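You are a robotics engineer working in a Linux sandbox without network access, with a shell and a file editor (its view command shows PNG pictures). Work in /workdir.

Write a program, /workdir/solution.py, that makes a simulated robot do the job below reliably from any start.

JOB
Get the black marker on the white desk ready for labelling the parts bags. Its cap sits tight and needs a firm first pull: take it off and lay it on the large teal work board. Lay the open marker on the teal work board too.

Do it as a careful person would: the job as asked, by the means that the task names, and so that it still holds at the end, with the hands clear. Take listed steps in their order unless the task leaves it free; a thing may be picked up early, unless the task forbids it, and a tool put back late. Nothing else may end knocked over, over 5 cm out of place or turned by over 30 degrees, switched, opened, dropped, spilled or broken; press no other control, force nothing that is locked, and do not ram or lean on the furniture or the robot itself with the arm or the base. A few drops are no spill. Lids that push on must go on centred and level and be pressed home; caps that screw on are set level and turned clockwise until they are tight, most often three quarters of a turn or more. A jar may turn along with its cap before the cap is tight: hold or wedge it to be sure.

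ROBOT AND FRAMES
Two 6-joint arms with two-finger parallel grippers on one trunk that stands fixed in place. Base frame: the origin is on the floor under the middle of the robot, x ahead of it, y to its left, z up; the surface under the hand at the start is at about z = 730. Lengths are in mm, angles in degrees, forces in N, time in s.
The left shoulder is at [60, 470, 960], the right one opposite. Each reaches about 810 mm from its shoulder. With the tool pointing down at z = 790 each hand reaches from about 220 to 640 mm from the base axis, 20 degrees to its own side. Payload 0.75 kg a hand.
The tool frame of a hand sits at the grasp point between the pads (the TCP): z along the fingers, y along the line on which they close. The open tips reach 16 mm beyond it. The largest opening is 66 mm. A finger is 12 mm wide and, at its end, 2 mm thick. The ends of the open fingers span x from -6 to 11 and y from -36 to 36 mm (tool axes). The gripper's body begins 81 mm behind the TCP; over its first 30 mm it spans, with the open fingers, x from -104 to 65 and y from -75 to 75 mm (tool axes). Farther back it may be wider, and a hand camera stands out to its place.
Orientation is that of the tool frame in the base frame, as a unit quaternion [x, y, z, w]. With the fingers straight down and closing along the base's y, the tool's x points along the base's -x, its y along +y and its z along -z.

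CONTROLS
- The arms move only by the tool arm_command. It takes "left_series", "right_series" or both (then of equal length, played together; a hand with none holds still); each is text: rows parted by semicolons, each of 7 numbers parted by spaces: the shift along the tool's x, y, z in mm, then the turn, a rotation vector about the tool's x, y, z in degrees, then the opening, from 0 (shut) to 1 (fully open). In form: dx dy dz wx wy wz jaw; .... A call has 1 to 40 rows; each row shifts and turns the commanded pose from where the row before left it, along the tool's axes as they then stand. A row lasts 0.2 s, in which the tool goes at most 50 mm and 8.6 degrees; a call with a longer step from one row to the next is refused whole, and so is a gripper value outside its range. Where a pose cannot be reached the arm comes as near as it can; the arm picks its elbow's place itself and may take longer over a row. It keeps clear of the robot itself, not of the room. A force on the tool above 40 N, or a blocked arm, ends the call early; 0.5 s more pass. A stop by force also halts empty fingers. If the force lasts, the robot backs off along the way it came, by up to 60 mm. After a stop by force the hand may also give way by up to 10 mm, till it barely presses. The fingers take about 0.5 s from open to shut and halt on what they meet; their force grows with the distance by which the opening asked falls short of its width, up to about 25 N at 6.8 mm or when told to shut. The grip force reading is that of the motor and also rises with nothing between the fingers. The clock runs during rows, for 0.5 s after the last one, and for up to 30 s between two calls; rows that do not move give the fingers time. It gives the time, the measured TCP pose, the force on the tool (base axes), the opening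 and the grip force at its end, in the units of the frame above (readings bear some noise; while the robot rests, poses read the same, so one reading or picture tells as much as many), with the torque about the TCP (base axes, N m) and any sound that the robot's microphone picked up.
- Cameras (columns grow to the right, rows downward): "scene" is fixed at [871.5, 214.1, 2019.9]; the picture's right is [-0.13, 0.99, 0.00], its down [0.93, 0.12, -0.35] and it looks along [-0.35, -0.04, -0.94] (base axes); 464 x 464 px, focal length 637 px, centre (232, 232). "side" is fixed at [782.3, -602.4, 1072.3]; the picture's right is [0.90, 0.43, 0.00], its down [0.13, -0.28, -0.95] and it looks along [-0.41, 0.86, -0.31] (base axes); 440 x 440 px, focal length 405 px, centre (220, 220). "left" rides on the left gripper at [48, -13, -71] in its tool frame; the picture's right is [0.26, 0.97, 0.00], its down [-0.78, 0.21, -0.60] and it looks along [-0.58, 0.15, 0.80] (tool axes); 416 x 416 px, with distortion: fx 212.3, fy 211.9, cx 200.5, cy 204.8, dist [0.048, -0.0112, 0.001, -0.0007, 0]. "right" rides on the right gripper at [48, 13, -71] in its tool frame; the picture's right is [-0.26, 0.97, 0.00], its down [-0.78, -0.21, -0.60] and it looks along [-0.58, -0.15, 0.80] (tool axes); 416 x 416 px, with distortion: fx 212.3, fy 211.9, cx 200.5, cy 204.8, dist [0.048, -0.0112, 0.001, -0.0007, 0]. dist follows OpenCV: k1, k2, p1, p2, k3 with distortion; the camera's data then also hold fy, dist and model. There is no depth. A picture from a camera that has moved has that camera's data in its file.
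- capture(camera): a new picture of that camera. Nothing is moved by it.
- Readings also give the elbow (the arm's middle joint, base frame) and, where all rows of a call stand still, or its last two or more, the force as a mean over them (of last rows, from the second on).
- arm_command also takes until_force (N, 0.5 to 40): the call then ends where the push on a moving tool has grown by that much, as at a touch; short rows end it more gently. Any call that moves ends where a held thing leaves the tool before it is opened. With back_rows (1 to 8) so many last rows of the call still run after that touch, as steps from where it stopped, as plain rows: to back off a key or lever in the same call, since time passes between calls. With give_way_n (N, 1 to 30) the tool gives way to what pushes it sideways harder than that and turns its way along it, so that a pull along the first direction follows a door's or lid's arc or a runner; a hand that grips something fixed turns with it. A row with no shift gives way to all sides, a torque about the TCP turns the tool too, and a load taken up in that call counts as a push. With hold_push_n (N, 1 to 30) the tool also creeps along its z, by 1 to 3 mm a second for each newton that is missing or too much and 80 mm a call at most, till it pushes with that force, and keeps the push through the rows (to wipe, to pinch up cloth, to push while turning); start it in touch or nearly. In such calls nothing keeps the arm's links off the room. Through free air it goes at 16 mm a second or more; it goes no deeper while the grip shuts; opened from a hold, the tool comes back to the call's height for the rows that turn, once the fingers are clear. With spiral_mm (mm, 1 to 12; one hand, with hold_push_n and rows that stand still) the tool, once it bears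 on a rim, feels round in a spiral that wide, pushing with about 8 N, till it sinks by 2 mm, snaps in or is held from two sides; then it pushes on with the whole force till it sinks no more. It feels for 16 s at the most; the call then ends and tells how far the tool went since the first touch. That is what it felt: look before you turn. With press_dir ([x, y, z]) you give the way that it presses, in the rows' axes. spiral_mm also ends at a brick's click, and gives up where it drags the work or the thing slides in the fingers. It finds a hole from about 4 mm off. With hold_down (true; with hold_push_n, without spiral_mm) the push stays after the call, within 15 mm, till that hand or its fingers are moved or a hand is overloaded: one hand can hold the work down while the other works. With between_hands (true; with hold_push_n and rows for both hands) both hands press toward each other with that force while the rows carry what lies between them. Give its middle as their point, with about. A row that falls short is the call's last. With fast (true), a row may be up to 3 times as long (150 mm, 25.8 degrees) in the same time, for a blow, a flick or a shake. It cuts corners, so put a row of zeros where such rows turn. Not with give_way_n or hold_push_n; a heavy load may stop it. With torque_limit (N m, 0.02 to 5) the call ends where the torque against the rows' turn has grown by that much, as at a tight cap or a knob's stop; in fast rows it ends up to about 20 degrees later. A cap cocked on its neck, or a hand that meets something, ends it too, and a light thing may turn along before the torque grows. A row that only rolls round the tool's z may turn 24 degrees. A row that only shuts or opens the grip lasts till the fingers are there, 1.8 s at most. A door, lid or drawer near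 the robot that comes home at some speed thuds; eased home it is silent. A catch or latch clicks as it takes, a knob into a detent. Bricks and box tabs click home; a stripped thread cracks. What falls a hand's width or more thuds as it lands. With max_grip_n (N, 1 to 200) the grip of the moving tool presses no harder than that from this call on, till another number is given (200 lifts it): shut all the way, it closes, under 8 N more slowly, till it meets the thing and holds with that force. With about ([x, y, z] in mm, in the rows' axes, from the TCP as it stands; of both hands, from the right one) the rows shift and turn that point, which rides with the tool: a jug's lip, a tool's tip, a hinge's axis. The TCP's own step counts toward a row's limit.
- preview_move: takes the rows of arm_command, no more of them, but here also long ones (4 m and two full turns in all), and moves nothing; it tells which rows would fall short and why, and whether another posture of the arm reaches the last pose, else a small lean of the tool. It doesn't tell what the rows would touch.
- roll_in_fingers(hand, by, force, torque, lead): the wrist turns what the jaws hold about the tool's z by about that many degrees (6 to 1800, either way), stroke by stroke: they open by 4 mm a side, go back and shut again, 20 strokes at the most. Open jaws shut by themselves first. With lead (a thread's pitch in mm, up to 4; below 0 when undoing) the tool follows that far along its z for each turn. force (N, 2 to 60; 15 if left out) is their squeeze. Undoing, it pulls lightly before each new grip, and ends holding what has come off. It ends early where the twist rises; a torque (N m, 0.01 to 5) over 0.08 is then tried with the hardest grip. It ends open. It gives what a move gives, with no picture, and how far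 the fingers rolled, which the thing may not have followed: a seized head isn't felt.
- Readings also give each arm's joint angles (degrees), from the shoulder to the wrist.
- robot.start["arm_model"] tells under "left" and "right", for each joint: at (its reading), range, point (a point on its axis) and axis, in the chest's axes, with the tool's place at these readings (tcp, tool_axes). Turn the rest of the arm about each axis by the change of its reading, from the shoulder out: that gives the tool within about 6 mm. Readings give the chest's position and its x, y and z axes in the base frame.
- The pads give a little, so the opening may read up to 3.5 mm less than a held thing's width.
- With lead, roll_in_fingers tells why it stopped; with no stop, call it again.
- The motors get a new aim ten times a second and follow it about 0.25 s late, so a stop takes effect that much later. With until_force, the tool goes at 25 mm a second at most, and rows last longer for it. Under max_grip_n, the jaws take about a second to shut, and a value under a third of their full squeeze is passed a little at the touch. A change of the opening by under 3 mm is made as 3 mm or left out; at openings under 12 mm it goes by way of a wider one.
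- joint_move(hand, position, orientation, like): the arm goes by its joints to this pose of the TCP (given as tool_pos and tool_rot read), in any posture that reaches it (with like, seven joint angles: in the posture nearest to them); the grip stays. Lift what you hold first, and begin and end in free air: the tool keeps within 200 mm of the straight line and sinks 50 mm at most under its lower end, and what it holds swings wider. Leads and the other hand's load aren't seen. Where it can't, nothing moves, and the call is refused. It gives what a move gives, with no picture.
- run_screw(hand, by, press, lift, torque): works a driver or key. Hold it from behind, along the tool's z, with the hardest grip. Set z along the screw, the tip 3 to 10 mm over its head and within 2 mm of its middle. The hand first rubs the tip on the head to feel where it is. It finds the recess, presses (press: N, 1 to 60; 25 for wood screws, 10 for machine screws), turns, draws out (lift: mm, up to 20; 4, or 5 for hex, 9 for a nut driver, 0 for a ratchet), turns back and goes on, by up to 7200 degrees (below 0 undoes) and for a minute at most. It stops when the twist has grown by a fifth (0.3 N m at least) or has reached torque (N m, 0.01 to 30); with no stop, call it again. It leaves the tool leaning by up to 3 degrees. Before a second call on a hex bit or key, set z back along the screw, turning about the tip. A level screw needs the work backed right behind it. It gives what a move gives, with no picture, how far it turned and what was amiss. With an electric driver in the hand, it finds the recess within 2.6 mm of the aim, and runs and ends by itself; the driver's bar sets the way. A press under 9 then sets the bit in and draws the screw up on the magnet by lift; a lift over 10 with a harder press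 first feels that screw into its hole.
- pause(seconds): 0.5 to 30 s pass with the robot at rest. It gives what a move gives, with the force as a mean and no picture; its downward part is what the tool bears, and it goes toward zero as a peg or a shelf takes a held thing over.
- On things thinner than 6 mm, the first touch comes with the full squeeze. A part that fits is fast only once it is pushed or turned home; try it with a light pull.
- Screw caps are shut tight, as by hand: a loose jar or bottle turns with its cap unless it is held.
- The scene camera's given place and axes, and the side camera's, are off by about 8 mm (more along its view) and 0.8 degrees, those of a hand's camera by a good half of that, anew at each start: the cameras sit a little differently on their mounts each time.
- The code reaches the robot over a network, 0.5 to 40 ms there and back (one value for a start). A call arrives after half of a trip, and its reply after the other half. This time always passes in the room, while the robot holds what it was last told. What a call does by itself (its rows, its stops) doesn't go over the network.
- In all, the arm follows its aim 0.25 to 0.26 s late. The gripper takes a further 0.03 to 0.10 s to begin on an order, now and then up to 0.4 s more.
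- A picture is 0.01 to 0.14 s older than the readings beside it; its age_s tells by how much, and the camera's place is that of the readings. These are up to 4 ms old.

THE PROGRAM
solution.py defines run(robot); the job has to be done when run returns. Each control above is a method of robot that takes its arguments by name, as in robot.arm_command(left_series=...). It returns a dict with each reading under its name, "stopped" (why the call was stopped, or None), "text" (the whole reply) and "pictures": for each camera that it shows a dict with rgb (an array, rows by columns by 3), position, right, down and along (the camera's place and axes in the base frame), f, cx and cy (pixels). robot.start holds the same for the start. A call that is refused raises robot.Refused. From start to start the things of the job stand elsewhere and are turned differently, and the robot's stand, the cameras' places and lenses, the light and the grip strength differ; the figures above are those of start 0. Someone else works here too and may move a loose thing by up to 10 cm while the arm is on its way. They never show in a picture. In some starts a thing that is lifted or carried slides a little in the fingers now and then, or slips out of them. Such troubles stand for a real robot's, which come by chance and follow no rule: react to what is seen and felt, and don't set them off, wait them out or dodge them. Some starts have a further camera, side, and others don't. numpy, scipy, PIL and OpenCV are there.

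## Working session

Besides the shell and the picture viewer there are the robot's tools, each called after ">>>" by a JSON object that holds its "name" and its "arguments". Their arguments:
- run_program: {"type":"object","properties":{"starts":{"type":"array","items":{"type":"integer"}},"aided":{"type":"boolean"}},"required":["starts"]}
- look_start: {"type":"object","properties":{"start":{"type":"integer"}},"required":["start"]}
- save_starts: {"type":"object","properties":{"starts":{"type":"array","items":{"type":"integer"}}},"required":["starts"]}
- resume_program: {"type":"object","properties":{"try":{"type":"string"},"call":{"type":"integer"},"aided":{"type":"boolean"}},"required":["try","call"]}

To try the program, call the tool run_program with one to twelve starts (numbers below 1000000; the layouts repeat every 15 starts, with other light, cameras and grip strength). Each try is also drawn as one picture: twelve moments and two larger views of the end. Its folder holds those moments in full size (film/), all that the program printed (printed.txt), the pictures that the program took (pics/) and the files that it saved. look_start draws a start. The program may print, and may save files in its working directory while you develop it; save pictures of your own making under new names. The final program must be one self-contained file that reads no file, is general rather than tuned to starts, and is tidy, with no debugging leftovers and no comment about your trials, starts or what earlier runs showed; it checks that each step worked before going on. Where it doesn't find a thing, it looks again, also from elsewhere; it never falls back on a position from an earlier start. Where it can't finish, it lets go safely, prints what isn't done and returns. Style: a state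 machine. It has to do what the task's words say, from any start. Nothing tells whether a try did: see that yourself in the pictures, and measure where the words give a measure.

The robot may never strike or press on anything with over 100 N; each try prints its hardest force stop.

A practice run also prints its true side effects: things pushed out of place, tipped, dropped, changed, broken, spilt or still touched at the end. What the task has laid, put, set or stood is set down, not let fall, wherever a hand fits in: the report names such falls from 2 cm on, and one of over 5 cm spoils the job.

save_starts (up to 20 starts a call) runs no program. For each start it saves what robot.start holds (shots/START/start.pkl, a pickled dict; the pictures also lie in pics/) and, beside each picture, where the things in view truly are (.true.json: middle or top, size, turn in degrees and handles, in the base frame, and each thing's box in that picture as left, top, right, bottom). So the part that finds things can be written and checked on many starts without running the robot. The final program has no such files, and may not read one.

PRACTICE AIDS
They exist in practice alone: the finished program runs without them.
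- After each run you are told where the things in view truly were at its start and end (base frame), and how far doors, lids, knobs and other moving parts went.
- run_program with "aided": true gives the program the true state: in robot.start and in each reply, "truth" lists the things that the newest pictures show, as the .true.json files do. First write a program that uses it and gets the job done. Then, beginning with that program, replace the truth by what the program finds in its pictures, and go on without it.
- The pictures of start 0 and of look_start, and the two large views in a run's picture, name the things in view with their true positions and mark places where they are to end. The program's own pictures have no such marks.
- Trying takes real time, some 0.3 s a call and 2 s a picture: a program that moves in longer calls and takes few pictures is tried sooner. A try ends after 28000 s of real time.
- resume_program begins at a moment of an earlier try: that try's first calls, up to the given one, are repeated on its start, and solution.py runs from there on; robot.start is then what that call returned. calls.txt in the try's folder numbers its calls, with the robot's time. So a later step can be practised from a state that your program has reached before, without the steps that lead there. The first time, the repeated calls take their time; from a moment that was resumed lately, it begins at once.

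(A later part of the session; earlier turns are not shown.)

>>> {"name": "run_program", "arguments": {"starts": [24,25,26,27,28,29,30,31,32,33,34,35]}}

```text
start 24: the program ran to its end; ended at 129 s after 146 calls; force stops 0; side effects: none; picture: runs/012_start24/film.png
truly, at the start (base frame, mm): black marker middle [391.0, 14.0, 735.0], turned 0.0 degrees; work board middle [638.0, 178.0, 736.0], turned 89.0 degrees; open plastic bag middle [500.0, 355.0, 789.0]; small plastic bag middle [508.0, 248.0, 744.0]; small plastic bag middle [513.0, 165.0, 744.0]; bag of spare parts middle [700.0, 328.0, 772.0]; marker cap middle [391.0, 72.0, 736.0], turned 0.0 degrees; remote back cover middle [530.0, -135.0, 742.0], turned 170.0 degrees; car remote middle [537.0, -136.0, 735.0], turned 170.0 degrees; remote back cover middle [560.0, -225.0, 742.0], turned -170.0 degrees; car remote middle [567.0, -224.0, 735.0], turned -170.0 degrees; remote back cover middle [625.0, -115.0, 742.0], turned 94.0 degrees; new remote shell middle [625.0, -122.0, 735.0], turned 94.0 degrees; coin cell middle [492.0, -365.0, 736.0], turned -90.0 degrees; tape roll middle [892.0, 292.0, 750.0], turned 90.0 degrees; coin cell middle [489.0, -395.0, 736.0], turned -90.0 degrees
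truly, at the end (base frame, mm): black marker middle [515.0, 31.0, 747.0], turned -25.0 degrees; work board middle [638.0, 178.0, 736.0], turned 89.0 degrees; open plastic bag middle [500.0, 355.0, 789.0]; small plastic bag middle [508.0, 248.0, 744.0]; coin cell middle [492.0, -365.0, 736.0], turned -90.0 degrees; cell tray middle [490.0, -395.0, 733.0], turned 90.0 degrees; small plastic bag middle [513.0, 165.0, 744.0]; remote back cover middle [560.0, -225.0, 742.0], turned -170.0 degrees; car remote middle [567.0, -224.0, 735.0], turned -170.0 degrees; remote back cover middle [530.0, -135.0, 742.0], turned 170.0 degrees; car remote middle [537.0, -136.0, 735.0], turned 170.0 degrees; signal tester middle [630.0, -325.0, 741.0], turned -90.0 degrees; plastic job tag middle [632.0, -230.0, 731.0], turned -94.0 degrees; remote back cover middle [625.0, -115.0, 742.0], turned 94.0 degrees; new remote shell middle [625.0, -122.0, 735.0], turned 94.0 degrees; plastic job tag middle [679.0, -218.0, 731.0], turned -87.0 degrees
truly, parts that move: signal tester button slides from 0 (shut) to 2 (open) mm: -0 at the start, -0 to -0 on the way, -0 at the end
SURVEY
INSPECT
GRIP_BARREL
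GRIP_CAP
PULL
LAY_CAP
LAY_MARKER
SURVEY
Done: the cap and the open marker lie on the work board.

start 25: the program ran to its end; ended at 131 s after 158 calls; force stops 0; side effects: none; picture: runs/012_start25/film.png
truly, at the start (base frame, mm): black marker middle [391.0, 64.0, 735.0], turned 0.0 degrees; work board middle [638.0, 228.0, 736.0], turned 89.0 degrees; open plastic bag middle [500.0, 405.0, 789.0]; small plastic bag middle [508.0, 298.0, 744.0]; marker cap middle [391.0, 122.0, 736.0], turned 0.0 degrees; small plastic bag middle [513.0, 215.0, 744.0]; remote back cover middle [530.0, -85.0, 742.0], turned 170.0 degrees; car remote middle [537.0, -86.0, 735.0], turned 170.0 degrees; bag of spare parts middle [700.0, 378.0, 772.0]; remote back cover middle [560.0, -175.0, 742.0], turned -170.0 degrees; car remote middle [567.0, -174.0, 735.0], turned -170.0 degrees; remote back cover middle [625.0, -65.0, 742.0], turned 94.0 degrees; new remote shell middle [625.0, -72.0, 735.0], turned 94.0 degrees; coin cell middle [492.0, -315.0, 736.0], turned -90.0 degrees; cell tray middle [490.0, -345.0, 733.0], turned 90.0 degrees; plastic job tag middle [632.0, -180.0, 731.0], turned -94.0 degrees
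truly, at the end (base frame, mm): black marker middle [527.0, 98.0, 747.0], turned -34.0 degrees; work board middle [640.0, 227.0, 736.0], turned 89.0 degrees; coin cell middle [492.0, -315.0, 736.0], turned -90.0 degrees; open plastic bag middle [501.0, 403.0, 789.0]; cell tray middle [490.0, -345.0, 733.0], turned 90.0 degrees; small plastic bag middle [510.0, 297.0, 744.0]; small plastic bag middle [515.0, 213.0, 744.0]; marker cap middle [496.0, 141.0, 748.0], turned 28.0 degrees; remote back cover middle [560.0, -175.0, 742.0], turned -170.0 degrees; car remote middle [567.0, -174.0, 735.0], turned -170.0 degrees; remote back cover middle [530.0, -85.0, 742.0], turned 170.0 degrees; remote shell middle [557.0, -469.0, 741.0], turned 176.0 degrees; car remote middle [537.0, -86.0, 735.0], turned 170.0 degrees; signal tester middle [630.0, -275.0, 741.0], turned -90.0 degrees; plastic job tag middle [632.0, -180.0, 731.0], turned -94.0 degrees; bag of spare parts middle [702.0, 377.0, 772.0]
truly, parts that move: cell tester button slides from 0 (shut) to 2 (open) mm: -0 at the start, -0 to -0 on the way, -0 at the end; signal tester button slides from 0 (shut) to 2 (open) mm: -0 at the start, -0 to -0 on the way, -0 at the end
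SURVEY
INSPECT
GRIP_BARREL
GRIP_CAP
PULL
LAY_CAP
LAY_MARKER
SURVEY
Done: the cap and the open marker lie on the work board.

start 26: the program ran to its end; ended at 120 s after 140 calls; force stops 0; side effects: none; picture: runs/012_start26/film.png
truly, at the start (base frame, mm): black marker middle [391.0, 14.0, 735.0], turned 0.0 degrees; work board middle [638.0, 178.0, 736.0], turned 89.0 degrees; open plastic bag middle [500.0, 355.0, 789.0]; small plastic bag middle [508.0, 248.0, 744.0]; marker cap middle [391.0, 72.0, 736.0], turned 0.0 degrees; remote back cover middle [530.0, -135.0, 742.0], turned 170.0 degrees; small plastic bag middle [513.0, 165.0, 744.0]; car remote middle [537.0, -136.0, 735.0], turned 170.0 degrees; bag of spare parts middle [700.0, 328.0, 772.0]; remote back cover middle [560.0, -225.0, 742.0], turned -170.0 degrees; car remote middle [567.0, -224.0, 735.0], turned -170.0 degrees; remote back cover middle [625.0, -115.0, 742.0], turned 94.0 degrees; new remote shell middle [625.0, -122.0, 735.0], turned 94.0 degrees; coin cell middle [492.0, -365.0, 736.0], turned -90.0 degrees; plastic job tag middle [632.0, -230.0, 731.0], turned -94.0 degrees; coin cell middle [489.0, -395.0, 736.0], turned -90.0 degrees
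truly, at the end (base frame, mm): black marker middle [518.0, 46.0, 747.0], turned -25.0 degrees; work board middle [640.0, 178.0, 736.0], turned 89.0 degrees; open plastic bag middle [501.0, 354.0, 789.0]; small plastic bag middle [509.0, 248.0, 744.0]; coin cell middle [492.0, -365.0, 736.0], turned -90.0 degrees; coin cell middle [489.0, -395.0, 736.0], turned -90.0 degrees; cell tray middle [490.0, -395.0, 733.0], turned 90.0 degrees; coin cell middle [492.0, -425.0, 736.0], turned -90.0 degrees; small plastic bag middle [514.0, 164.0, 744.0]; remote back cover middle [560.0, -225.0, 742.0], turned -170.0 degrees; car remote middle [567.0, -224.0, 735.0], turned -170.0 degrees; remote back cover middle [530.0, -135.0, 742.0], turned 170.0 degrees; marker cap middle [486.0, 83.0, 748.0], turned 27.0 degrees; car remote middle [537.0, -136.0, 735.0], turned 170.0 degrees; signal tester button middle [636.0, -325.0, 755.0], slid to -0.0 (shut 0.0, open 2.0); signal tester middle [630.0, -325.0, 741.0], turned -90.0 degrees
truly, parts that move: signal tester button slides from 0 (shut) to 2 (open) mm: -0 at the start, -0 to -0 on the way, -0 at the end
SURVEY
INSPECT
GRIP_BARREL
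GRIP_CAP
PULL
LAY_CAP
LAY_MARKER
SURVEY
Done: the cap and the open marker lie on the work board.

start 27: the program ran to its end; ended at 136 s after 160 calls; force stops 0; side effects: none; picture: runs/012_start27/film.png
truly, at the start (base frame, mm): black marker middle [391.0, 14.0, 735.0], turned 0.0 degrees; work board middle [638.0, 178.0, 736.0], turned 89.0 degrees; open plastic bag middle [500.0, 355.0, 789.0]; small plastic bag middle [508.0, 248.0, 744.0]; small plastic bag middle [513.0, 165.0, 744.0]; marker cap middle [391.0, 72.0, 736.0], turned 0.0 degrees; remote back cover middle [530.0, -135.0, 742.0], turned 170.0 degrees; car remote middle [537.0, -136.0, 735.0], turned 170.0 degrees; remote back cover middle [560.0, -225.0, 742.0], turned -170.0 degrees; car remote middle [567.0, -224.0, 735.0], turned -170.0 degrees; remote back cover middle [625.0, -115.0, 742.0], turned 94.0 degrees; new remote shell middle [625.0, -122.0, 735.0], turned 94.0 degrees; bag of spare parts middle [700.0, 328.0, 772.0]; coin cell middle [492.0, -365.0, 736.0], turned -90.0 degrees; plastic job tag middle [632.0, -230.0, 731.0], turned -94.0 degrees; coin cell middle [489.0, -395.0, 736.0], turned -90.0 degrees
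truly, at the end (base frame, mm): black marker middle [508.0, 47.0, 747.0], turned -21.0 degrees; work board middle [635.0, 178.0, 736.0], turned 88.0 degrees; open plastic bag middle [498.0, 356.0, 789.0]; coin cell middle [492.0, -365.0, 736.0], turned -90.0 degrees; small plastic bag middle [505.0, 249.0, 744.0]; coin cell middle [489.0, -395.0, 736.0], turned -90.0 degrees; cell tray middle [490.0, -395.0, 733.0], turned 90.0 degrees; small plastic bag middle [510.0, 166.0, 744.0]; remote back cover middle [560.0, -225.0, 742.0], turned -170.0 degrees; car remote middle [567.0, -224.0, 735.0], turned -170.0 degrees; remote back cover middle [530.0, -135.0, 742.0], turned 170.0 degrees; marker cap middle [485.0, 93.0, 748.0], turned 28.0 degrees; car remote middle [537.0, -136.0, 735.0], turned 170.0 degrees; signal tester button middle [636.0, -325.0, 755.0], slid to -0.0 (shut 0.0, open 2.0); signal tester middle [630.0, -325.0, 741.0], turned -90.0 degrees; cell tester middle [615.0, -415.0, 742.0], turned -90.0 degrees
truly, parts that move: signal tester button slides from 0 (shut) to 2 (open) mm: -0 at the start, -0 to -0 on the way, -0 at the end
SURVEY
INSPECT
GRIP_BARREL
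GRIP_CAP
PULL
LAY_CAP
LAY_MARKER
SURVEY
Done: the cap and the open marker lie on the work board.

start 28: the program ran to its end; ended at 136 s after 158 calls; force stops 0; side effects: none; picture: runs/012_start28/film.png
truly, at the start (base frame, mm): black marker middle [391.0, 14.0, 735.0], turned 0.0 degrees; work board middle [638.0, 178.0, 736.0], turned 89.0 degrees; open plastic bag middle [500.0, 355.0, 789.0]; small plastic bag middle [508.0, 248.0, 744.0]; small plastic bag middle [513.0, 165.0, 744.0]; marker cap middle [391.0, 72.0, 736.0], turned 0.0 degrees; bag of spare parts middle [700.0, 328.0, 772.0]; remote back cover middle [530.0, -135.0, 742.0], turned 170.0 degrees; car remote middle [537.0, -136.0, 735.0], turned 170.0 degrees; remote back cover middle [560.0, -225.0, 742.0], turned -170.0 degrees; car remote middle [567.0, -224.0, 735.0], turned -170.0 degrees; remote back cover middle [625.0, -115.0, 742.0], turned 94.0 degrees; new remote shell middle [625.0, -122.0, 735.0], turned 94.0 degrees; plastic job tag middle [632.0, -230.0, 731.0], turned -94.0 degrees; coin cell middle [489.0, -395.0, 736.0], turned -90.0 degrees; cell tray middle [490.0, -395.0, 733.0], turned 90.0 degrees
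truly, at the end (base frame, mm): black marker middle [514.0, 42.0, 747.0], turned -24.0 degrees; work board middle [638.0, 178.0, 736.0], turned 89.0 degrees; open plastic bag middle [500.0, 355.0, 789.0]; small plastic bag middle [508.0, 248.0, 744.0]; small plastic bag middle [513.0, 165.0, 744.0]; remote back cover middle [560.0, -225.0, 742.0], turned -170.0 degrees; car remote middle [567.0, -224.0, 735.0], turned -170.0 degrees; marker cap middle [489.0, 97.0, 748.0], turned 27.0 degrees; remote back cover middle [530.0, -135.0, 742.0], turned 170.0 degrees; car remote middle [537.0, -136.0, 735.0], turned 170.0 degrees; signal tester middle [630.0, -325.0, 741.0], turned -90.0 degrees; plastic job tag middle [632.0, -230.0, 731.0], turned -94.0 degrees; remote back cover middle [625.0, -115.0, 742.0], turned 94.0 degrees; new remote shell middle [625.0, -122.0, 735.0], turned 94.0 degrees; plastic job tag middle [679.0, -218.0, 731.0], turned -87.0 degrees; bag of spare parts middle [700.0, 328.0, 772.0]
truly, parts that move: signal tester button slides from 0 (shut) to 2 (open) mm: -0 at the start, -0 to -0 on the way, -0 at the end
SURVEY
INSPECT
GRIP_BARREL
GRIP_CAP
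PULL
LAY_CAP
LAY_MARKER
SURVEY
Done: the cap and the open marker lie on the work board.

start 29: the program ran to its end; ended at 129 s after 155 calls; force stops 0; side effects: none; picture: runs/012_start29/film.png
truly, at the start (base frame, mm): black marker middle [391.0, 14.0, 735.0], turned 0.0 degrees; work board middle [638.0, 178.0, 736.0], turned 89.0 degrees; open plastic bag middle [500.0, 355.0, 789.0]; marker cap middle [391.0, 73.0, 736.0], turned 0.0 degrees; remote back cover middle [530.0, -135.0, 742.0], turned 170.0 degrees; small plastic bag middle [508.0, 248.0, 744.0]; car remote middle [537.0, -136.0, 735.0], turned 170.0 degrees; small plastic bag middle [513.0, 165.0, 744.0]; remote back cover middle [560.0, -225.0, 742.0], turned -170.0 degrees; car remote middle [567.0, -224.0, 735.0], turned -170.0 degrees; remote back cover middle [625.0, -115.0, 742.0], turned 94.0 degrees; new remote shell middle [626.0, -122.0, 735.0], turned 94.0 degrees; coin cell middle [492.0, -365.0, 736.0], turned -90.0 degrees; bag of spare parts middle [700.0, 328.0, 772.0]; plastic job tag middle [632.0, -230.0, 731.0], turned -94.0 degrees; coin cell middle [489.0, -395.0, 736.0], turned -90.0 degrees
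truly, at the end (base frame, mm): black marker middle [515.0, 43.0, 747.0], turned -29.0 degrees; work board middle [638.0, 178.0, 736.0], turned 89.0 degrees; open plastic bag middle [500.0, 355.0, 789.0]; small plastic bag middle [508.0, 248.0, 744.0]; coin cell middle [492.0, -365.0, 736.0], turned -90.0 degrees; coin cell middle [489.0, -395.0, 736.0], turned -90.0 degrees; cell tray middle [490.0, -395.0, 733.0], turned 90.0 degrees; coin cell middle [492.0, -425.0, 736.0], turned -90.0 degrees; small plastic bag middle [513.0, 165.0, 744.0]; remote back cover middle [560.0, -225.0, 742.0], turned -170.0 degrees; marker cap middle [486.0, 98.0, 748.0], turned 29.0 degrees; car remote middle [567.0, -224.0, 735.0], turned -170.0 degrees; remote back cover middle [530.0, -135.0, 742.0], turned 170.0 degrees; car remote middle [537.0, -136.0, 735.0], turned 170.0 degrees; signal tester button middle [636.0, -325.0, 755.0], slid to -0.0 (shut 0.0, open 2.0); signal tester middle [630.0, -325.0, 741.0], turned -90.0 degrees
truly, parts that move: signal tester button slides from 0 (shut) to 2 (open) mm: -0 at the start, -0 to -0 on the way, -0 at the end
SURVEY
INSPECT
GRIP_BARREL
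GRIP_CAP
PULL
LAY_CAP
LAY_MARKER
SURVEY
Done: the cap and the open marker lie on the work board.

start 30: the program ran to its end; ended at 115 s after 135 calls; force stops 0; side effects: none; picture: runs/012_start30/film.png
truly, at the start (base frame, mm): black marker middle [391.0, 14.0, 735.0], turned 0.0 degrees; work board middle [617.0, 199.0, 736.0], turned -92.0 degrees; open plastic bag middle [499.0, 345.0, 789.0]; small plastic bag middle [508.0, 245.0, 744.0]; remote back cover middle [530.0, -135.0, 742.0], turned 170.0 degrees; marker cap middle [391.0, 72.0, 736.0], turned 0.0 degrees; car remote middle [537.0, -136.0, 735.0], turned 170.0 degrees; small plastic bag middle [513.0, 162.0, 744.0]; remote back cover middle [560.0, -225.0, 742.0], turned -170.0 degrees; car remote middle [567.0, -224.0, 735.0], turned -170.0 degrees; remote back cover middle [625.0, -115.0, 742.0], turned 94.0 degrees; bag of spare parts middle [700.0, 325.0, 772.0]; new remote shell middle [625.0, -122.0, 735.0], turned 94.0 degrees; coin cell middle [492.0, -365.0, 736.0], turned -90.0 degrees; plastic job tag middle [632.0, -230.0, 731.0], turned -94.0 degrees; coin cell middle [489.0, -395.0, 736.0], turned -90.0 degrees
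truly, at the end (base frame, mm): black marker middle [531.0, 53.0, 747.0], turned -40.0 degrees; work board middle [617.0, 199.0, 736.0], turned -92.0 degrees; open plastic bag middle [499.0, 345.0, 789.0]; small plastic bag middle [508.0, 245.0, 744.0]; coin cell middle [492.0, -365.0, 736.0], turned -90.0 degrees; coin cell middle [489.0, -395.0, 736.0], turned -90.0 degrees; cell tray middle [490.0, -395.0, 733.0], turned 90.0 degrees; coin cell middle [492.0, -425.0, 736.0], turned -90.0 degrees; small plastic bag middle [513.0, 162.0, 744.0]; remote back cover middle [560.0, -225.0, 742.0], turned -170.0 degrees; car remote middle [567.0, -224.0, 735.0], turned -170.0 degrees; marker cap middle [478.0, 90.0, 748.0], turned 33.0 degrees; remote back cover middle [530.0, -135.0, 742.0], turned 170.0 degrees; car remote middle [537.0, -136.0, 735.0], turned 170.0 degrees; signal tester button middle [636.0, -325.0, 755.0], slid to -0.0 (shut 0.0, open 2.0); signal tester middle [630.0, -325.0, 741.0], turned -90.0 degrees
truly, parts that move: signal tester button slides from 0 (shut) to 2 (open) mm: -0 at the start, -0 to -0 on the way, -0 at the end
SURVEY
INSPECT
GRIP_BARREL
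GRIP_CAP
PULL
LAY_CAP
LAY_MARKER
SURVEY
Done: the cap and the open marker lie on the work board.

start 31: the program ran to its end; ended at 124 s after 135 calls; force stops 0; side effects: none; picture: runs/012_start31/film.png
truly, at the start (base frame, mm): black marker middle [391.0, 14.0, 735.0], turned 0.0 degrees; work board middle [637.0, 194.0, 736.0], turned 89.0 degrees; open plastic bag middle [500.0, 355.0, 789.0]; small plastic bag middle [508.0, 248.0, 744.0]; small plastic bag middle [513.0, 165.0, 744.0]; marker cap middle [391.0, 72.0, 736.0], turned 0.0 degrees; bag of spare parts middle [700.0, 328.0, 772.0]; remote back cover middle [530.0, -135.0, 742.0], turned 170.0 degrees; car remote middle [537.0, -136.0, 735.0], turned 170.0 degrees; remote back cover middle [560.0, -225.0, 742.0], turned -170.0 degrees; car remote middle [567.0, -224.0, 735.0], turned -170.0 degrees; remote back cover middle [625.0, -115.0, 742.0], turned 94.0 degrees; new remote shell middle [625.0, -122.0, 735.0], turned 94.0 degrees; plastic job tag middle [632.0, -230.0, 731.0], turned -94.0 degrees
truly, at the end (base frame, mm): black marker middle [525.0, 56.0, 747.0], turned -30.0 degrees; work board middle [637.0, 194.0, 736.0], turned 89.0 degrees; open plastic bag middle [500.0, 355.0, 789.0]; small plastic bag middle [508.0, 248.0, 744.0]; small plastic bag middle [513.0, 165.0, 744.0]; remote back cover middle [560.0, -225.0, 742.0], turned -170.0 degrees; car remote middle [567.0, -224.0, 735.0], turned -170.0 degrees; remote back cover middle [530.0, -135.0, 742.0], turned 170.0 degrees; marker cap middle [493.0, 91.0, 748.0], turned 33.0 degrees; car remote middle [537.0, -136.0, 735.0], turned 170.0 degrees; signal tester middle [630.0, -325.0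, 741.0], turned -90.0 degrees; plastic job tag middle [632.0, -230.0, 731.0], turned -94.0 degrees; remote back cover middle [625.0, -115.0, 742.0], turned 94.0 degrees; new remote shell middle [625.0, -122.0, 735.0], turned 94.0 degrees; plastic job tag middle [679.0, -218.0, 731.0], turned -87.0 degrees; bag of spare parts middle [700.0, 328.0, 772.0]
truly, parts that move: signal tester button slides from 0 (shut) to 2 (open) mm: -0 at the start, -0 to -0 on the way, -0 at the end
SURVEY
INSPECT
GRIP_BARREL
GRIP_CAP
PULL
LAY_CAP
LAY_MARKER
SURVEY
Done: the cap and the open marker lie on the work board.

start 32: the program ran to its end; ended at 454 s after 404 calls; force stops 0; side effects: none; picture: runs/012_start32/film.png
truly, at the start (base frame, mm): black marker middle [391.0, 14.0, 735.0], turned 0.0 degrees; work board middle [613.0, 196.0, 736.0], turned -90.0 degrees; open plastic bag middle [500.0, 356.0, 789.0]; marker cap middle [391.0, 73.0, 736.0], turned 0.0 degrees; small plastic bag middle [508.0, 248.0, 744.0]; remote back cover middle [530.0, -135.0, 742.0], turned 170.0 degrees; small plastic bag middle [513.0, 165.0, 744.0]; car remote middle [537.0, -136.0, 735.0], turned 170.0 degrees; bag of spare parts middle [701.0, 328.0, 771.0]; remote back cover middle [560.0, -225.0, 742.0], turned -170.0 degrees; car remote middle [567.0, -224.0, 735.0], turned -170.0 degrees; remote back cover middle [625.0, -115.0, 742.0], turned 94.0 degrees; new remote shell middle [626.0, -122.0, 735.0], turned 94.0 degrees; coin cell middle [492.0, -365.0, 736.0], turned -90.0 degrees; plastic job tag middle [632.0, -230.0, 731.0], turned -94.0 degrees
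truly, at the end (base frame, mm): black marker middle [530.0, 65.0, 747.0], turned -36.0 degrees; work board middle [613.0, 196.0, 736.0], turned -90.0 degrees; open plastic bag middle [500.0, 356.0, 789.0]; small plastic bag middle [508.0, 248.0, 744.0]; cell tray middle [490.0, -395.0, 733.0], turned 90.0 degrees; small plastic bag middle [513.0, 165.0, 744.0]; remote back cover middle [560.0, -225.0, 742.0], turned -170.0 degrees; car remote middle [567.0, -224.0, 735.0], turned -170.0 degrees; remote back cover middle [530.0, -135.0, 742.0], turned 170.0 degrees; car remote middle [537.0, -136.0, 735.0], turned 170.0 degrees; signal tester button middle [636.0, -325.0, 755.0], slid to -0.0 (shut 0.0, open 2.0); signal tester middle [630.0, -325.0, 741.0], turned -90.0 degrees; marker cap middle [543.0, 66.0, 748.0], turned -36.0 degrees; plastic job tag middle [632.0, -230.0, 731.0], turned -94.0 degrees; remote back cover middle [625.0, -115.0, 742.0], turned 94.0 degrees; new remote shell middle [626.0, -122.0, 735.0], turned 94.0 degrees
truly, parts that move: signal tester button slides from 0 (shut) to 2 (open) mm: -0 at the start, -0 to -0 on the way, -0 at the end
SURVEY
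INSPECT
GRIP_BARREL
GRIP_CAP
PULL
LAY_CAP
Setback: the marker left the right hand
RECOVER
SURVEY
INSPECT
MOVE_THING
SURVEY
INSPECT
MOVE_THING
Setback: the marker is not where it was
RECOVER
SURVEY
INSPECT
MOVE_THING
Setback: the marker left the right hand
RECOVER
SURVEY
INSPECT
MOVE_THING
Setback: the marker is not seen where it was laid
RECOVER
SURVEY
Setback: the marker is not to be seen
RECOVER
SURVEY
Setback: the marker is not to be seen
RECOVER
SURVEY
Setback: the marker is not to be seen
RECOVER
SURVEY
Setback: the marker is not to be seen
RECOVER
SURVEY
Setback: the marker is not to be seen
RECOVER
SURVEY
Setback: the marker is not to be seen
RECOVER
SURVEY
Setback: the marker is not to be seen
RECOVER
Not done: laying the open marker on the board

start 33: the program ran to its end; ended at 120 s after 139 calls; force stops 0; side effects: none; picture: runs/012_start33/film.png
truly, at the start (base frame, mm): black marker middle [441.0, -36.0, 735.0], turned 0.0 degrees; work board middle [668.0, 136.0, 736.0], turned 94.0 degrees; open plastic bag middle [550.0, 306.0, 789.0]; remote back cover middle [580.0, -185.0, 742.0], turned 170.0 degrees; small plastic bag middle [558.0, 198.0, 744.0]; car remote middle [587.0, -186.0, 735.0], turned 170.0 degrees; small plastic bag middle [563.0, 115.0, 744.0]; marker cap middle [441.0, 23.0, 736.0], turned 0.0 degrees; remote back cover middle [610.0, -275.0, 742.0], turned -170.0 degrees; car remote middle [617.0, -274.0, 735.0], turned -170.0 degrees; remote back cover middle [675.0, -165.0, 742.0], turned 94.0 degrees; new remote shell middle [676.0, -172.0, 735.0], turned 94.0 degrees; coin cell middle [542.0, -415.0, 736.0], turned -90.0 degrees; plastic job tag middle [682.0, -280.0, 731.0], turned -94.0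 degrees; coin cell middle [539.0, -445.0, 736.0], turned -90.0 degrees; cell tray middle [540.0, -445.0, 733.0], turned 90.0 degrees
truly, at the end (base frame, mm): black marker middle [564.0, -11.0, 747.0], turned -20.0 degrees; work board middle [672.0, 138.0, 736.0], turned 94.0 degrees; open plastic bag middle [553.0, 307.0, 789.0]; coin cell middle [542.0, -415.0, 736.0], turned -90.0 degrees; small plastic bag middle [561.0, 200.0, 744.0]; cell tray middle [540.0, -445.0, 733.0], turned 90.0 degrees; remote back cover middle [580.0, -185.0, 742.0], turned 170.0 degrees; car remote middle [587.0, -186.0, 735.0], turned 170.0 degrees; remote back cover middle [610.0, -275.0, 742.0], turned -170.0 degrees; car remote middle [617.0, -274.0, 735.0], turned -170.0 degrees; small plastic bag middle [568.0, 117.0, 744.0]; marker cap middle [538.0, 43.0, 748.0], turned 33.0 degrees; plastic job tag middle [682.0, -280.0, 731.0], turned -94.0 degrees; signal tester button middle [686.0, -375.0, 755.0], slid to -0.0 (shut 0.0, open 2.0); signal tester middle [680.0, -375.0, 741.0], turned -90.0 degrees; remote back cover middle [675.0, -165.0, 742.0], turned 94.0 degrees
truly, parts that move: signal tester button slides from 0 (shut) to 2 (open) mm: -0 at the start, -0 to -0 on the way, -0 at the end
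SURVEY
INSPECT
GRIP_BARREL
GRIP_CAP
PULL
LAY_CAP
LAY_MARKER
SURVEY
Done: the cap and the open marker lie on the work board.

start 34: the program ran to its end; ended at 113 s after 133 calls; force stops 0; side effects: none; picture: runs/012_start34/film.png
truly, at the start (base frame, mm): black marker middle [441.0, 14.0, 735.0], turned 0.0 degrees; work board middle [688.0, 178.0, 736.0], turned 89.0 degrees; remote back cover middle [580.0, -135.0, 742.0], turned 170.0 degrees; car remote middle [587.0, -136.0, 735.0], turned 170.0 degrees; marker cap middle [441.0, 72.0, 736.0], turned 0.0 degrees; remote back cover middle [610.0, -225.0, 742.0], turned -170.0 degrees; car remote middle [617.0, -224.0, 735.0], turned -170.0 degrees; open plastic bag middle [550.0, 355.0, 789.0]; remote back cover middle [675.0, -115.0, 742.0], turned 94.0 degrees; new remote shell middle [675.0, -122.0, 735.0], turned 94.0 degrees; coin cell middle [542.0, -365.0, 736.0], turned -90.0 degrees; small plastic bag middle [558.0, 248.0, 744.0]; small plastic bag middle [563.0, 165.0, 744.0]; plastic job tag middle [682.0, -230.0, 731.0], turned -94.0 degrees; coin cell middle [539.0, -395.0, 736.0], turned -90.0 degrees; cell tray middle [540.0, -395.0, 733.0], turned 90.0 degrees
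truly, at the end (base frame, mm): black marker middle [575.0, 57.0, 747.0], turned -29.0 degrees; work board middle [687.0, 177.0, 736.0], turned 89.0 degrees; open plastic bag middle [549.0, 354.0, 789.0]; coin cell middle [542.0, -365.0, 736.0], turned -90.0 degrees; small plastic bag middle [557.0, 248.0, 744.0]; coin cell middle [539.0, -395.0, 736.0], turned -90.0 degrees; cell tray middle [540.0, -395.0, 733.0], turned 90.0 degrees; coin cell middle [542.0, -425.0, 736.0], turned -90.0 degrees; small plastic bag middle [562.0, 163.0, 744.0]; remote back cover middle [610.0, -225.0, 742.0], turned -170.0 degrees; remote back cover middle [580.0, -135.0, 742.0], turned 170.0 degrees; car remote middle [617.0, -224.0, 735.0], turned -170.0 degrees; car remote middle [587.0, -136.0, 735.0], turned 170.0 degrees; marker cap middle [542.0, 76.0, 748.0], turned 30.0 degrees; signal tester button middle [686.0, -325.0, 755.0], slid to -0.0 (shut 0.0, open 2.0); signal tester middle [680.0, -325.0, 741.0], turned -90.0 degrees
truly, parts that move: signal tester button slides from 0 (shut) to 2 (open) mm: -0 at the start, -0 to -0 on the way, -0 at the end
SURVEY
INSPECT
GRIP_BARREL
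GRIP_CAP
PULL
LAY_CAP
LAY_MARKER
SURVEY
Done: the cap and the open marker lie on the work board.

start 35: the program ran to its end; ended at 114 s after 131 calls; force stops 0; side effects: none; picture: runs/012_start35/film.png
truly, at the start (base frame, mm): black marker middle [391.0, 64.0, 735.0], turned 0.0 degrees; work board middle [638.0, 228.0, 736.0], turned 89.0 degrees; open plastic bag middle [500.0, 405.0, 789.0]; small plastic bag middle [508.0, 298.0, 744.0]; remote back cover middle [530.0, -85.0, 742.0], turned 170.0 degrees; marker cap middle [391.0, 122.0, 736.0], turned 0.0 degrees; small plastic bag middle [513.0, 215.0, 744.0]; car remote middle [537.0, -86.0, 735.0], turned 170.0 degrees; remote back cover middle [560.0, -175.0, 742.0], turned -170.0 degrees; bag of spare parts middle [700.0, 378.0, 772.0]; car remote middle [567.0, -174.0, 735.0], turned -170.0 degrees; remote back cover middle [625.0, -65.0, 742.0], turned 94.0 degrees; new remote shell middle [625.0, -72.0, 735.0], turned 94.0 degrees; coin cell middle [492.0, -315.0, 736.0], turned -90.0 degrees; plastic job tag middle [632.0, -180.0, 731.0], turned -94.0 degrees; cell tray middle [490.0, -345.0, 733.0], turned 90.0 degrees
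truly, at the end (base frame, mm): black marker middle [517.0, 95.0, 747.0], turned -23.0 degrees; work board middle [638.0, 228.0, 736.0], turned 89.0 degrees; coin cell middle [492.0, -315.0, 736.0], turned -90.0 degrees; open plastic bag middle [500.0, 405.0, 789.0]; cell tray middle [490.0, -345.0, 733.0], turned 90.0 degrees; small plastic bag middle [508.0, 298.0, 744.0]; small plastic bag middle [513.0, 215.0, 744.0]; marker cap middle [485.0, 136.0, 748.0], turned 29.0 degrees; remote back cover middle [560.0, -175.0, 742.0], turned -170.0 degrees; car remote middle [567.0, -174.0, 735.0], turned -170.0 degrees; remote back cover middle [530.0, -85.0, 742.0], turned 170.0 degrees; car remote middle [537.0, -86.0, 735.0], turned 170.0 degrees; cell tester middle [615.0, -365.0, 742.0], turned -90.0 degrees; signal tester button middle [636.0, -275.0, 755.0], slid to -0.0 (shut 0.0, open 2.0); signal tester middle [630.0, -275.0, 741.0], turned -90.0 degrees; plastic job tag middle [632.0, -180.0, 731.0], turned -94.0 degrees
truly, parts that move: signal tester button slides from 0 (shut) to 2 (open) mm: -0 at the start, -0 to -0 on the way, -0 at the end
SURVEY
INSPECT
GRIP_BARREL
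GRIP_CAP
PULL
LAY_CAP
LAY_MARKER
SURVEY
Done: the cap and the open marker lie on the work board.
```

```bash
cd /workdir && ls && wc -l src/*.py && cat src/a_head.py src/b_vision.py
```

```text
__pycache__
build.sh
dev
pics
runs
shots
solution.py
src
src_v1
start0
summ.py
   66 src/a_head.py
  244 src/b_vision.py
  330 src/c_motion.py
  221 src/d_plan.py
  263 src/e_job.py
 1124 total
"""Uncap the black marker, then lay the cap and the open marker on the teal work board.

One hand pins the barrel and the other the cap, both leaning apart so that each hand camera looks
straight down at its fingertips. The arms are soft and their readings are off by millimetres, so
hands are steered by their own cameras and heights are found by touch. The job is a state machine
(class Job); whatever fails leads back to setting things down and looking again.

Lengths are in mm and angles in degrees. A heading is a level direction, 0 ahead and 90 to the left.
"""
from dataclasses import dataclass, replace
from enum import Enum, auto

import cv2
import numpy as np
from scipy.spatial.transform import Rotation

UP = np.array([0.0, 0.0, 1.0])

DESK_Z = 730.0
BOARD_Z = DESK_Z + 12.0
AXIS_HEIGHT = 5.5           # of a lying marker or cap

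# The gripper, in its tool frame. The toe is the fingertips' lowest corner when the hand leans.
TOE = np.array([-1.0, 0.0, 16.0])
TIP_WIDTH = 9.6
TIP_THICKNESS = 2.9
FINGER_LOWER_EDGE = np.array([-0.185, 0.0, -1.0])
FINGER_OUTER_EDGE = np.array([0.218, 0.384, -1.0])
MAX_OPENING = 66.0


@dataclass(frozen=True)
class Shape:
    name: str
    length: float
    flare: float            # the front end's width over the middle's


CAPPED_MARKER = Shape("marker", 137.0, 1.15)
OPEN_MARKER = Shape("marker", 125.0, 0.6)
CAP = Shape("cap", 30.0, 1.0)


class Setback(Exception):
    """A step did not work."""


def unit(heading):
    return np.array([np.cos(np.radians(heading)), np.sin(np.radians(heading))])


def heading_of(vector):
    return float(np.degrees(np.arctan2(vector[1], vector[0])))


def wrap(angle):
    return (angle + 180.0) % 360.0 - 180.0


def ramp(value, low, high):
    return np.clip((value - low) / (high - low), 0.0, 1.0)


def morph(image, operation, diameter):
    disc = cv2.getStructuringElement(cv2.MORPH_ELLIPSE, (diameter, diameter))
    return cv2.morphologyEx(image.astype(np.uint8), operation, disc) > 0


# ---------------------------------------------------------------------------------- seeing

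def tealness(colour):
    """How much bluer than red a white-balanced colour is: desk 0, bags 0.1, board over 0.24."""
    return (colour[..., 2] - colour[..., 0]) / (colour[..., 2] + colour[..., 0] + 0.05)


class Grid:
    """Level points about a centre; the first index runs along a heading, the second to its left."""

    def __init__(self, centre, half_length, half_width, step, heading=0.0):
        self.centre, self.step = np.asarray(centre, float), step
        self.axes = np.array([unit(heading), unit(heading + 90)])
        self.along = np.arange(-round(half_length / step), round(half_length / step) + 1) * step
        self.across = np.arange(-round(half_width / step), round(half_width / step) + 1) * step
        local = np.stack(np.meshgrid(self.along, self.across, indexing="ij"), -1)
        self.xy = self.centre + local @ self.axes

    def moved(self, shift):
        return Grid(self.centre + shift, self.along[-1], self.across[-1], self.step, heading_of(self.axes[0]))

    def read(self, image, xy):
        """The image's values at these places, with its border carried on outward."""
        local = (np.asarray(xy) - self.centre) @ self.axes.T
        index = np.rint((local - [self.along[0], self.across[0]]) / self.step).astype(int)
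        index = np.clip(index, 0, np.array(image.shape[:2]) - 1)
        return image[index[..., 0], index[..., 1]]


class View:
    """A picture with its camera model."""

    def __init__(self, picture):
        self.rgb = np.asarray(picture["rgb"], np.float32)
        self.origin = np.array(picture["position"], float)
        self.axes = np.column_stack([picture["right"], picture["down"], picture["along"]])
        self.focal = np.array([picture["f"], picture.get("fy", picture["f"])])
        self.middle = np.array([picture["cx"], picture["cy"]])
        self.dist = np.asarray(picture.get("dist", np.zeros(5)), float)
        self.clear = np.ones(self.rgb.shape[:2], np.float32)
        self.white = self._desk_colour()

    def _desk_colour(self):
        pixels = self.rgb[::4, ::4].reshape(-1, 3)
        pale = pixels[(tealness(pixels) < 0.08) & (pixels.min(1) > 100)]
        if len(pale) < 0.03 * len(pixels):
            return np.full(3, 230.0, np.float32)
        return np.median(pale[pale[:, 1] >= np.median(pale[:, 1])], 0)

    def project(self, points):
        ray = (points - self.origin) @ self.axes
        depth = np.maximum(ray[..., 2], 0.4 * np.hypot(ray[..., 0], ray[..., 1]) + 1e-6)
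        x, y = ray[..., 0] / depth, ray[..., 1] / depth
        k1, k2, p1, p2, k3 = self.dist
        r2 = x * x + y * y
        gain = 1 + r2 * (k1 + r2 * (k2 + r2 * k3))
        bent = np.stack([x * gain + 2 * p1 * x * y + p2 * (r2 + 2 * x * x),
                         y * gain + 2 * p2 * x * y + p1 * (r2 + 2 * y * y)], -1)
        return bent * self.focal + self.middle

    def sample(self, xy, z):
        """White-balanced colours at these places on the level z, and which of them are in sight."""
        pixel = self.project(np.dstack([xy, np.full(xy.shape[:2], z)])).astype(np.float32)
        colour = cv2.remap(self.rgb, pixel, None, cv2.INTER_LINEAR) / self.white
        return colour, cv2.remap(self.clear, pixel, None, cv2.INTER_LINEAR) > 0.99

    def shifted(self, xy, z, new_z):
        """Where the line of sight through a place on one level meets another level."""
        return self.origin[:2] + (xy - self.origin[:2]) * (new_z - self.origin[2]) / (z - self.origin[2])

    def hide(self, points):
        """Mark the outline of these points as blocking the view."""
        outline = cv2.convexHull(np.rint(self.project(points)).astype(np.int32))
        cv2.fillConvexPoly(self.clear, outline, 0.0)
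        cv2.polylines(self.clear, [outline], True, 0.0, 7)


def finger_edges(side, opening, reach):
    """The three outline edges of one finger as (start, end) in the tool frame."""
    toe = TOE + [0, side * opening / 2, 0]
    upper = toe + [TIP_WIDTH, 0, 0]
    outer = upper + [0, side * TIP_THICKNESS, 0]
    return np.array([(upper, toe), (toe, toe + reach * FINGER_LOWER_EDGE),
                     (outer, outer + reach * FINGER_OUTER_EDGE * [1, side, 1])])


def camera_offset(view, position, axes, opening):
    """How far a hand camera sits from its given place (tool axes), from its view of the fingers.

    Returns the offset and the quality of the fit, from 0 to 1."""
    shade = np.log(cv2.GaussianBlur(view.rgb, (0, 0), 1.2).max(2) + 10)
    slope = np.dstack([cv2.Sobel(shade, -1, 1, 0), cv2.Sobel(shade, -1, 0, 1)]) / 8
    points, normals = [], []
    for side in (-1, 1):
        edges = position + finger_edges(side, opening, 26.0) @ axes.T
        inside = view.project(edges).mean((0, 1))
        for start, end in edges:
            line = start + np.linspace(0.15, 0.85, 8)[:, None] * (end - start)
            first, last = view.project(line[[0, -1]])
            normal = unit(heading_of(last - first) + 90)
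            points.extend(line)
            normals.extend([normal * np.sign((first - inside) @ normal)] * len(line))
    best, quality = np.zeros(3), 0.0
    for span, step in ((14.0, 1.0), (1.0, 0.25)):
        ticks = np.arange(-span, span + step / 2, step)
        offsets = best + np.stack(np.meshgrid(ticks, ticks, ticks), -1).reshape(-1, 3)
        pixel = view.project(np.array(points) - (offsets @ axes.T)[:, None]).astype(np.float32)
        outward = (cv2.remap(slope, pixel, None, cv2.INTER_LINEAR) * np.array(normals)).sum(-1)
        fit = np.tanh(outward / 0.12).mean(1)
        best, quality = offsets[fit.argmax()], float(fit.max())
    return best, quality


@dataclass
class Rod:
    """A thin black thing lying level: the marker, with or without its cap, or the cap."""
    ends: np.ndarray        # two places
    free: tuple             # whether each end is seen to end there
    end_widths: tuple
    width: float
    quality: float

    @property
    def centre(self):
        return self.ends.mean(0)

    @property
    def length(self):
        return float(np.linalg.norm(self.ends[1] - self.ends[0]))

    @property
    def heading(self):
        return heading_of(self.ends[1] - self.ends[0])

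    def flipped(self):
        return Rod(self.ends[::-1], self.free[::-1], self.end_widths[::-1], self.width, self.quality)

    def facing(self, heading):
        return self if abs(wrap(self.heading - heading)) <= 90 else self.flipped()

    def distance(self, xy):
        way = unit(self.heading)
        along = np.clip((xy - self.ends[0]) @ way, 0, self.length)
        return np.linalg.norm(xy - self.ends[0] - along[..., None] * way, axis=-1)


def blackness(view, grid, z):
    """How far each grid point is covered by something thin and black, its colour, and sight.

    On the desk that is what is darker than its ground; on the board, where shadows are as dark,
    it is what is less teal."""
    colour, seen = view.sample(grid.xy, z)
    kernel = np.ones((int(24 / grid.step) | 1,) * 2, np.uint8)

    def ground(image):
        spread = cv2.dilate(np.where(seen, image, 0).astype(np.float32), kernel)
        return cv2.erode(np.where(seen, spread, 9).astype(np.float32), kernel)

    smooth = cv2.GaussianBlur(colour, (0, 0), 1.0 / grid.step)
    teal = tealness(smooth)
    darker = ramp(1 - colour.max(2) / (ground(smooth.max(2)) + 1e-3), 0.1, 0.6)
    teal_ground = ground(teal)
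    on_board = ramp(teal_ground, 0.16, 0.24)
    greyer = ramp(1 - teal / np.maximum(teal_ground, 0.1), 0.15, 0.65)
    green = (smooth[..., 1] - smooth[..., [0, 2]].mean(2)) / (smooth[..., 1] + 0.1)
    on_desk = darker * (1 - ramp(green, 0.06, 0.12))
    cover = on_board * greyer + (1 - on_board) * on_desk
    return (cover * seen).astype(np.float32), colour, seen


def trace_rod(view, z, seed, heading):
    """Follow a black stripe from a point on it to both of its ends."""
    rod = None
    for limit in (14.0, 40.0, 170.0, 170.0):
        grid = Grid(seed, limit + 10, 24, 0.5, heading)
        cover, colour, seen = blackness(view, grid, z)
        cover = cv2.blur(cover, (1, 3))
        band = abs(grid.across) <= 10
        inner, across = cover[:, band], grid.across[band]
        solid = (inner[:, abs(across) <= 4].max(1) > 0.5) & (abs(grid.along) <= limit)
        solid = cv2.morphologyEx(solid.astype(np.uint8)[:, None], cv2.MORPH_CLOSE, np.ones((5, 1)))[:, 0]
        middle = len(solid) // 2
        if not solid[middle]:
            return None
        first = middle - int(np.argmin(solid[middle::-1])) + 1
        last = middle + int(np.argmin(solid[middle:])) - 1
        span = slice(first, last + 1)
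        filled = np.minimum(np.maximum.accumulate(inner[span], 1),
                            np.maximum.accumulate(inner[span, ::-1], 1)[:, ::-1])
        widths = filled.sum(1) * grid.step
        centres = filled @ across / np.maximum(filled.sum(1), 1e-3)
        along = grid.along[span]
        clean = (filled[:, [0, -1]].max(1) < 0.35) & seen[span][:, abs(grid.across) <= 8].all(1) & (widths > 5)
        if clean.sum() * grid.step < 12:
            return None
        good = clean
        for _ in range(3):
            slope, offset = np.polyfit(along[good], centres[good], 1)
            miss = abs(centres - offset - slope * along)
            good = clean & (miss <= max(0.8, np.median(miss[clean])))
        ends = np.array([seed + np.array([a, offset + slope * a]) @ grid.axes for a in along[[0, -1]]])
        core = abs(grid.across) <= 3
        shade = np.median(colour[span, core].max(2))
        bare = (colour.max(2) > 1.3 * shade) | (tealness(colour) > 0.17)
        beyond = [slice(max(first - 14, 0), first - 4), slice(last + 5, last + 15)]
        free = tuple(bool(seen[part, core].all() and bare[part, core].mean() > 0.45) for part in beyond)
        near_ends = [(gap > 2) & (gap < 13) for gap in (along - along[0], along[-1] - along)]
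        quality = float(np.mean(clean & (miss < 1.6))) if shade < 0.5 else 0.0
        rod = Rod(ends, free, tuple(float(widths[part].mean()) for part in near_ends),
                  float(np.median(widths[clean])), quality)
        seed, heading = rod.centre, rod.heading
    return rod


def find_rods(view, z, centre, radius):
    """All straight black rods of about a marker's width within a radius of a place."""
    grid = Grid(centre, radius + 20, radius + 20, 2.0)
    cover = blackness(view, Grid(centre, radius + 20, radius + 20, 1.0), z)[0]
    cover = cv2.resize(cover, grid.xy.shape[1::-1], interpolation=cv2.INTER_AREA)
    patch = Grid((0, 0), 20, 20, grid.step).xy
    headings = np.arange(0, 180, 7.5)
    scores = []
    for heading in headings:
        along, across = patch @ unit(heading), patch @ unit(heading + 90)
        core, left, right = (
            cv2.filter2D(cover, -1, (mask / mask.sum()).astype(np.float32))
            for mask in (ramp(abs(across - shift), 4, 2) * ramp(abs(along), 14, 12) for shift in (0, 12, -12)))
        scores.append(core - np.maximum(left, right))
    score, turn = np.max(scores, 0), np.argmax(scores, 0)
    score[np.linalg.norm(grid.xy - centre, axis=-1) > radius] = 0
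    rods = []
    for _ in range(40):
        peak = np.unravel_index(score.argmax(), score.shape)
        if score[peak] < 0.45:
            break
        score[np.linalg.norm(grid.xy - grid.xy[peak], axis=-1) < 14] = 0
        rod = trace_rod(view, z, grid.xy[peak], headings[turn[peak]])
        if rod and rod.quality > 0.55 and 7 < rod.width < 16:
            score[rod.distance(grid.xy) < 10] = 0
            if all(other.distance(rod.centre) > 6 for other in rods):
                rods.append(rod)
    return rods
```

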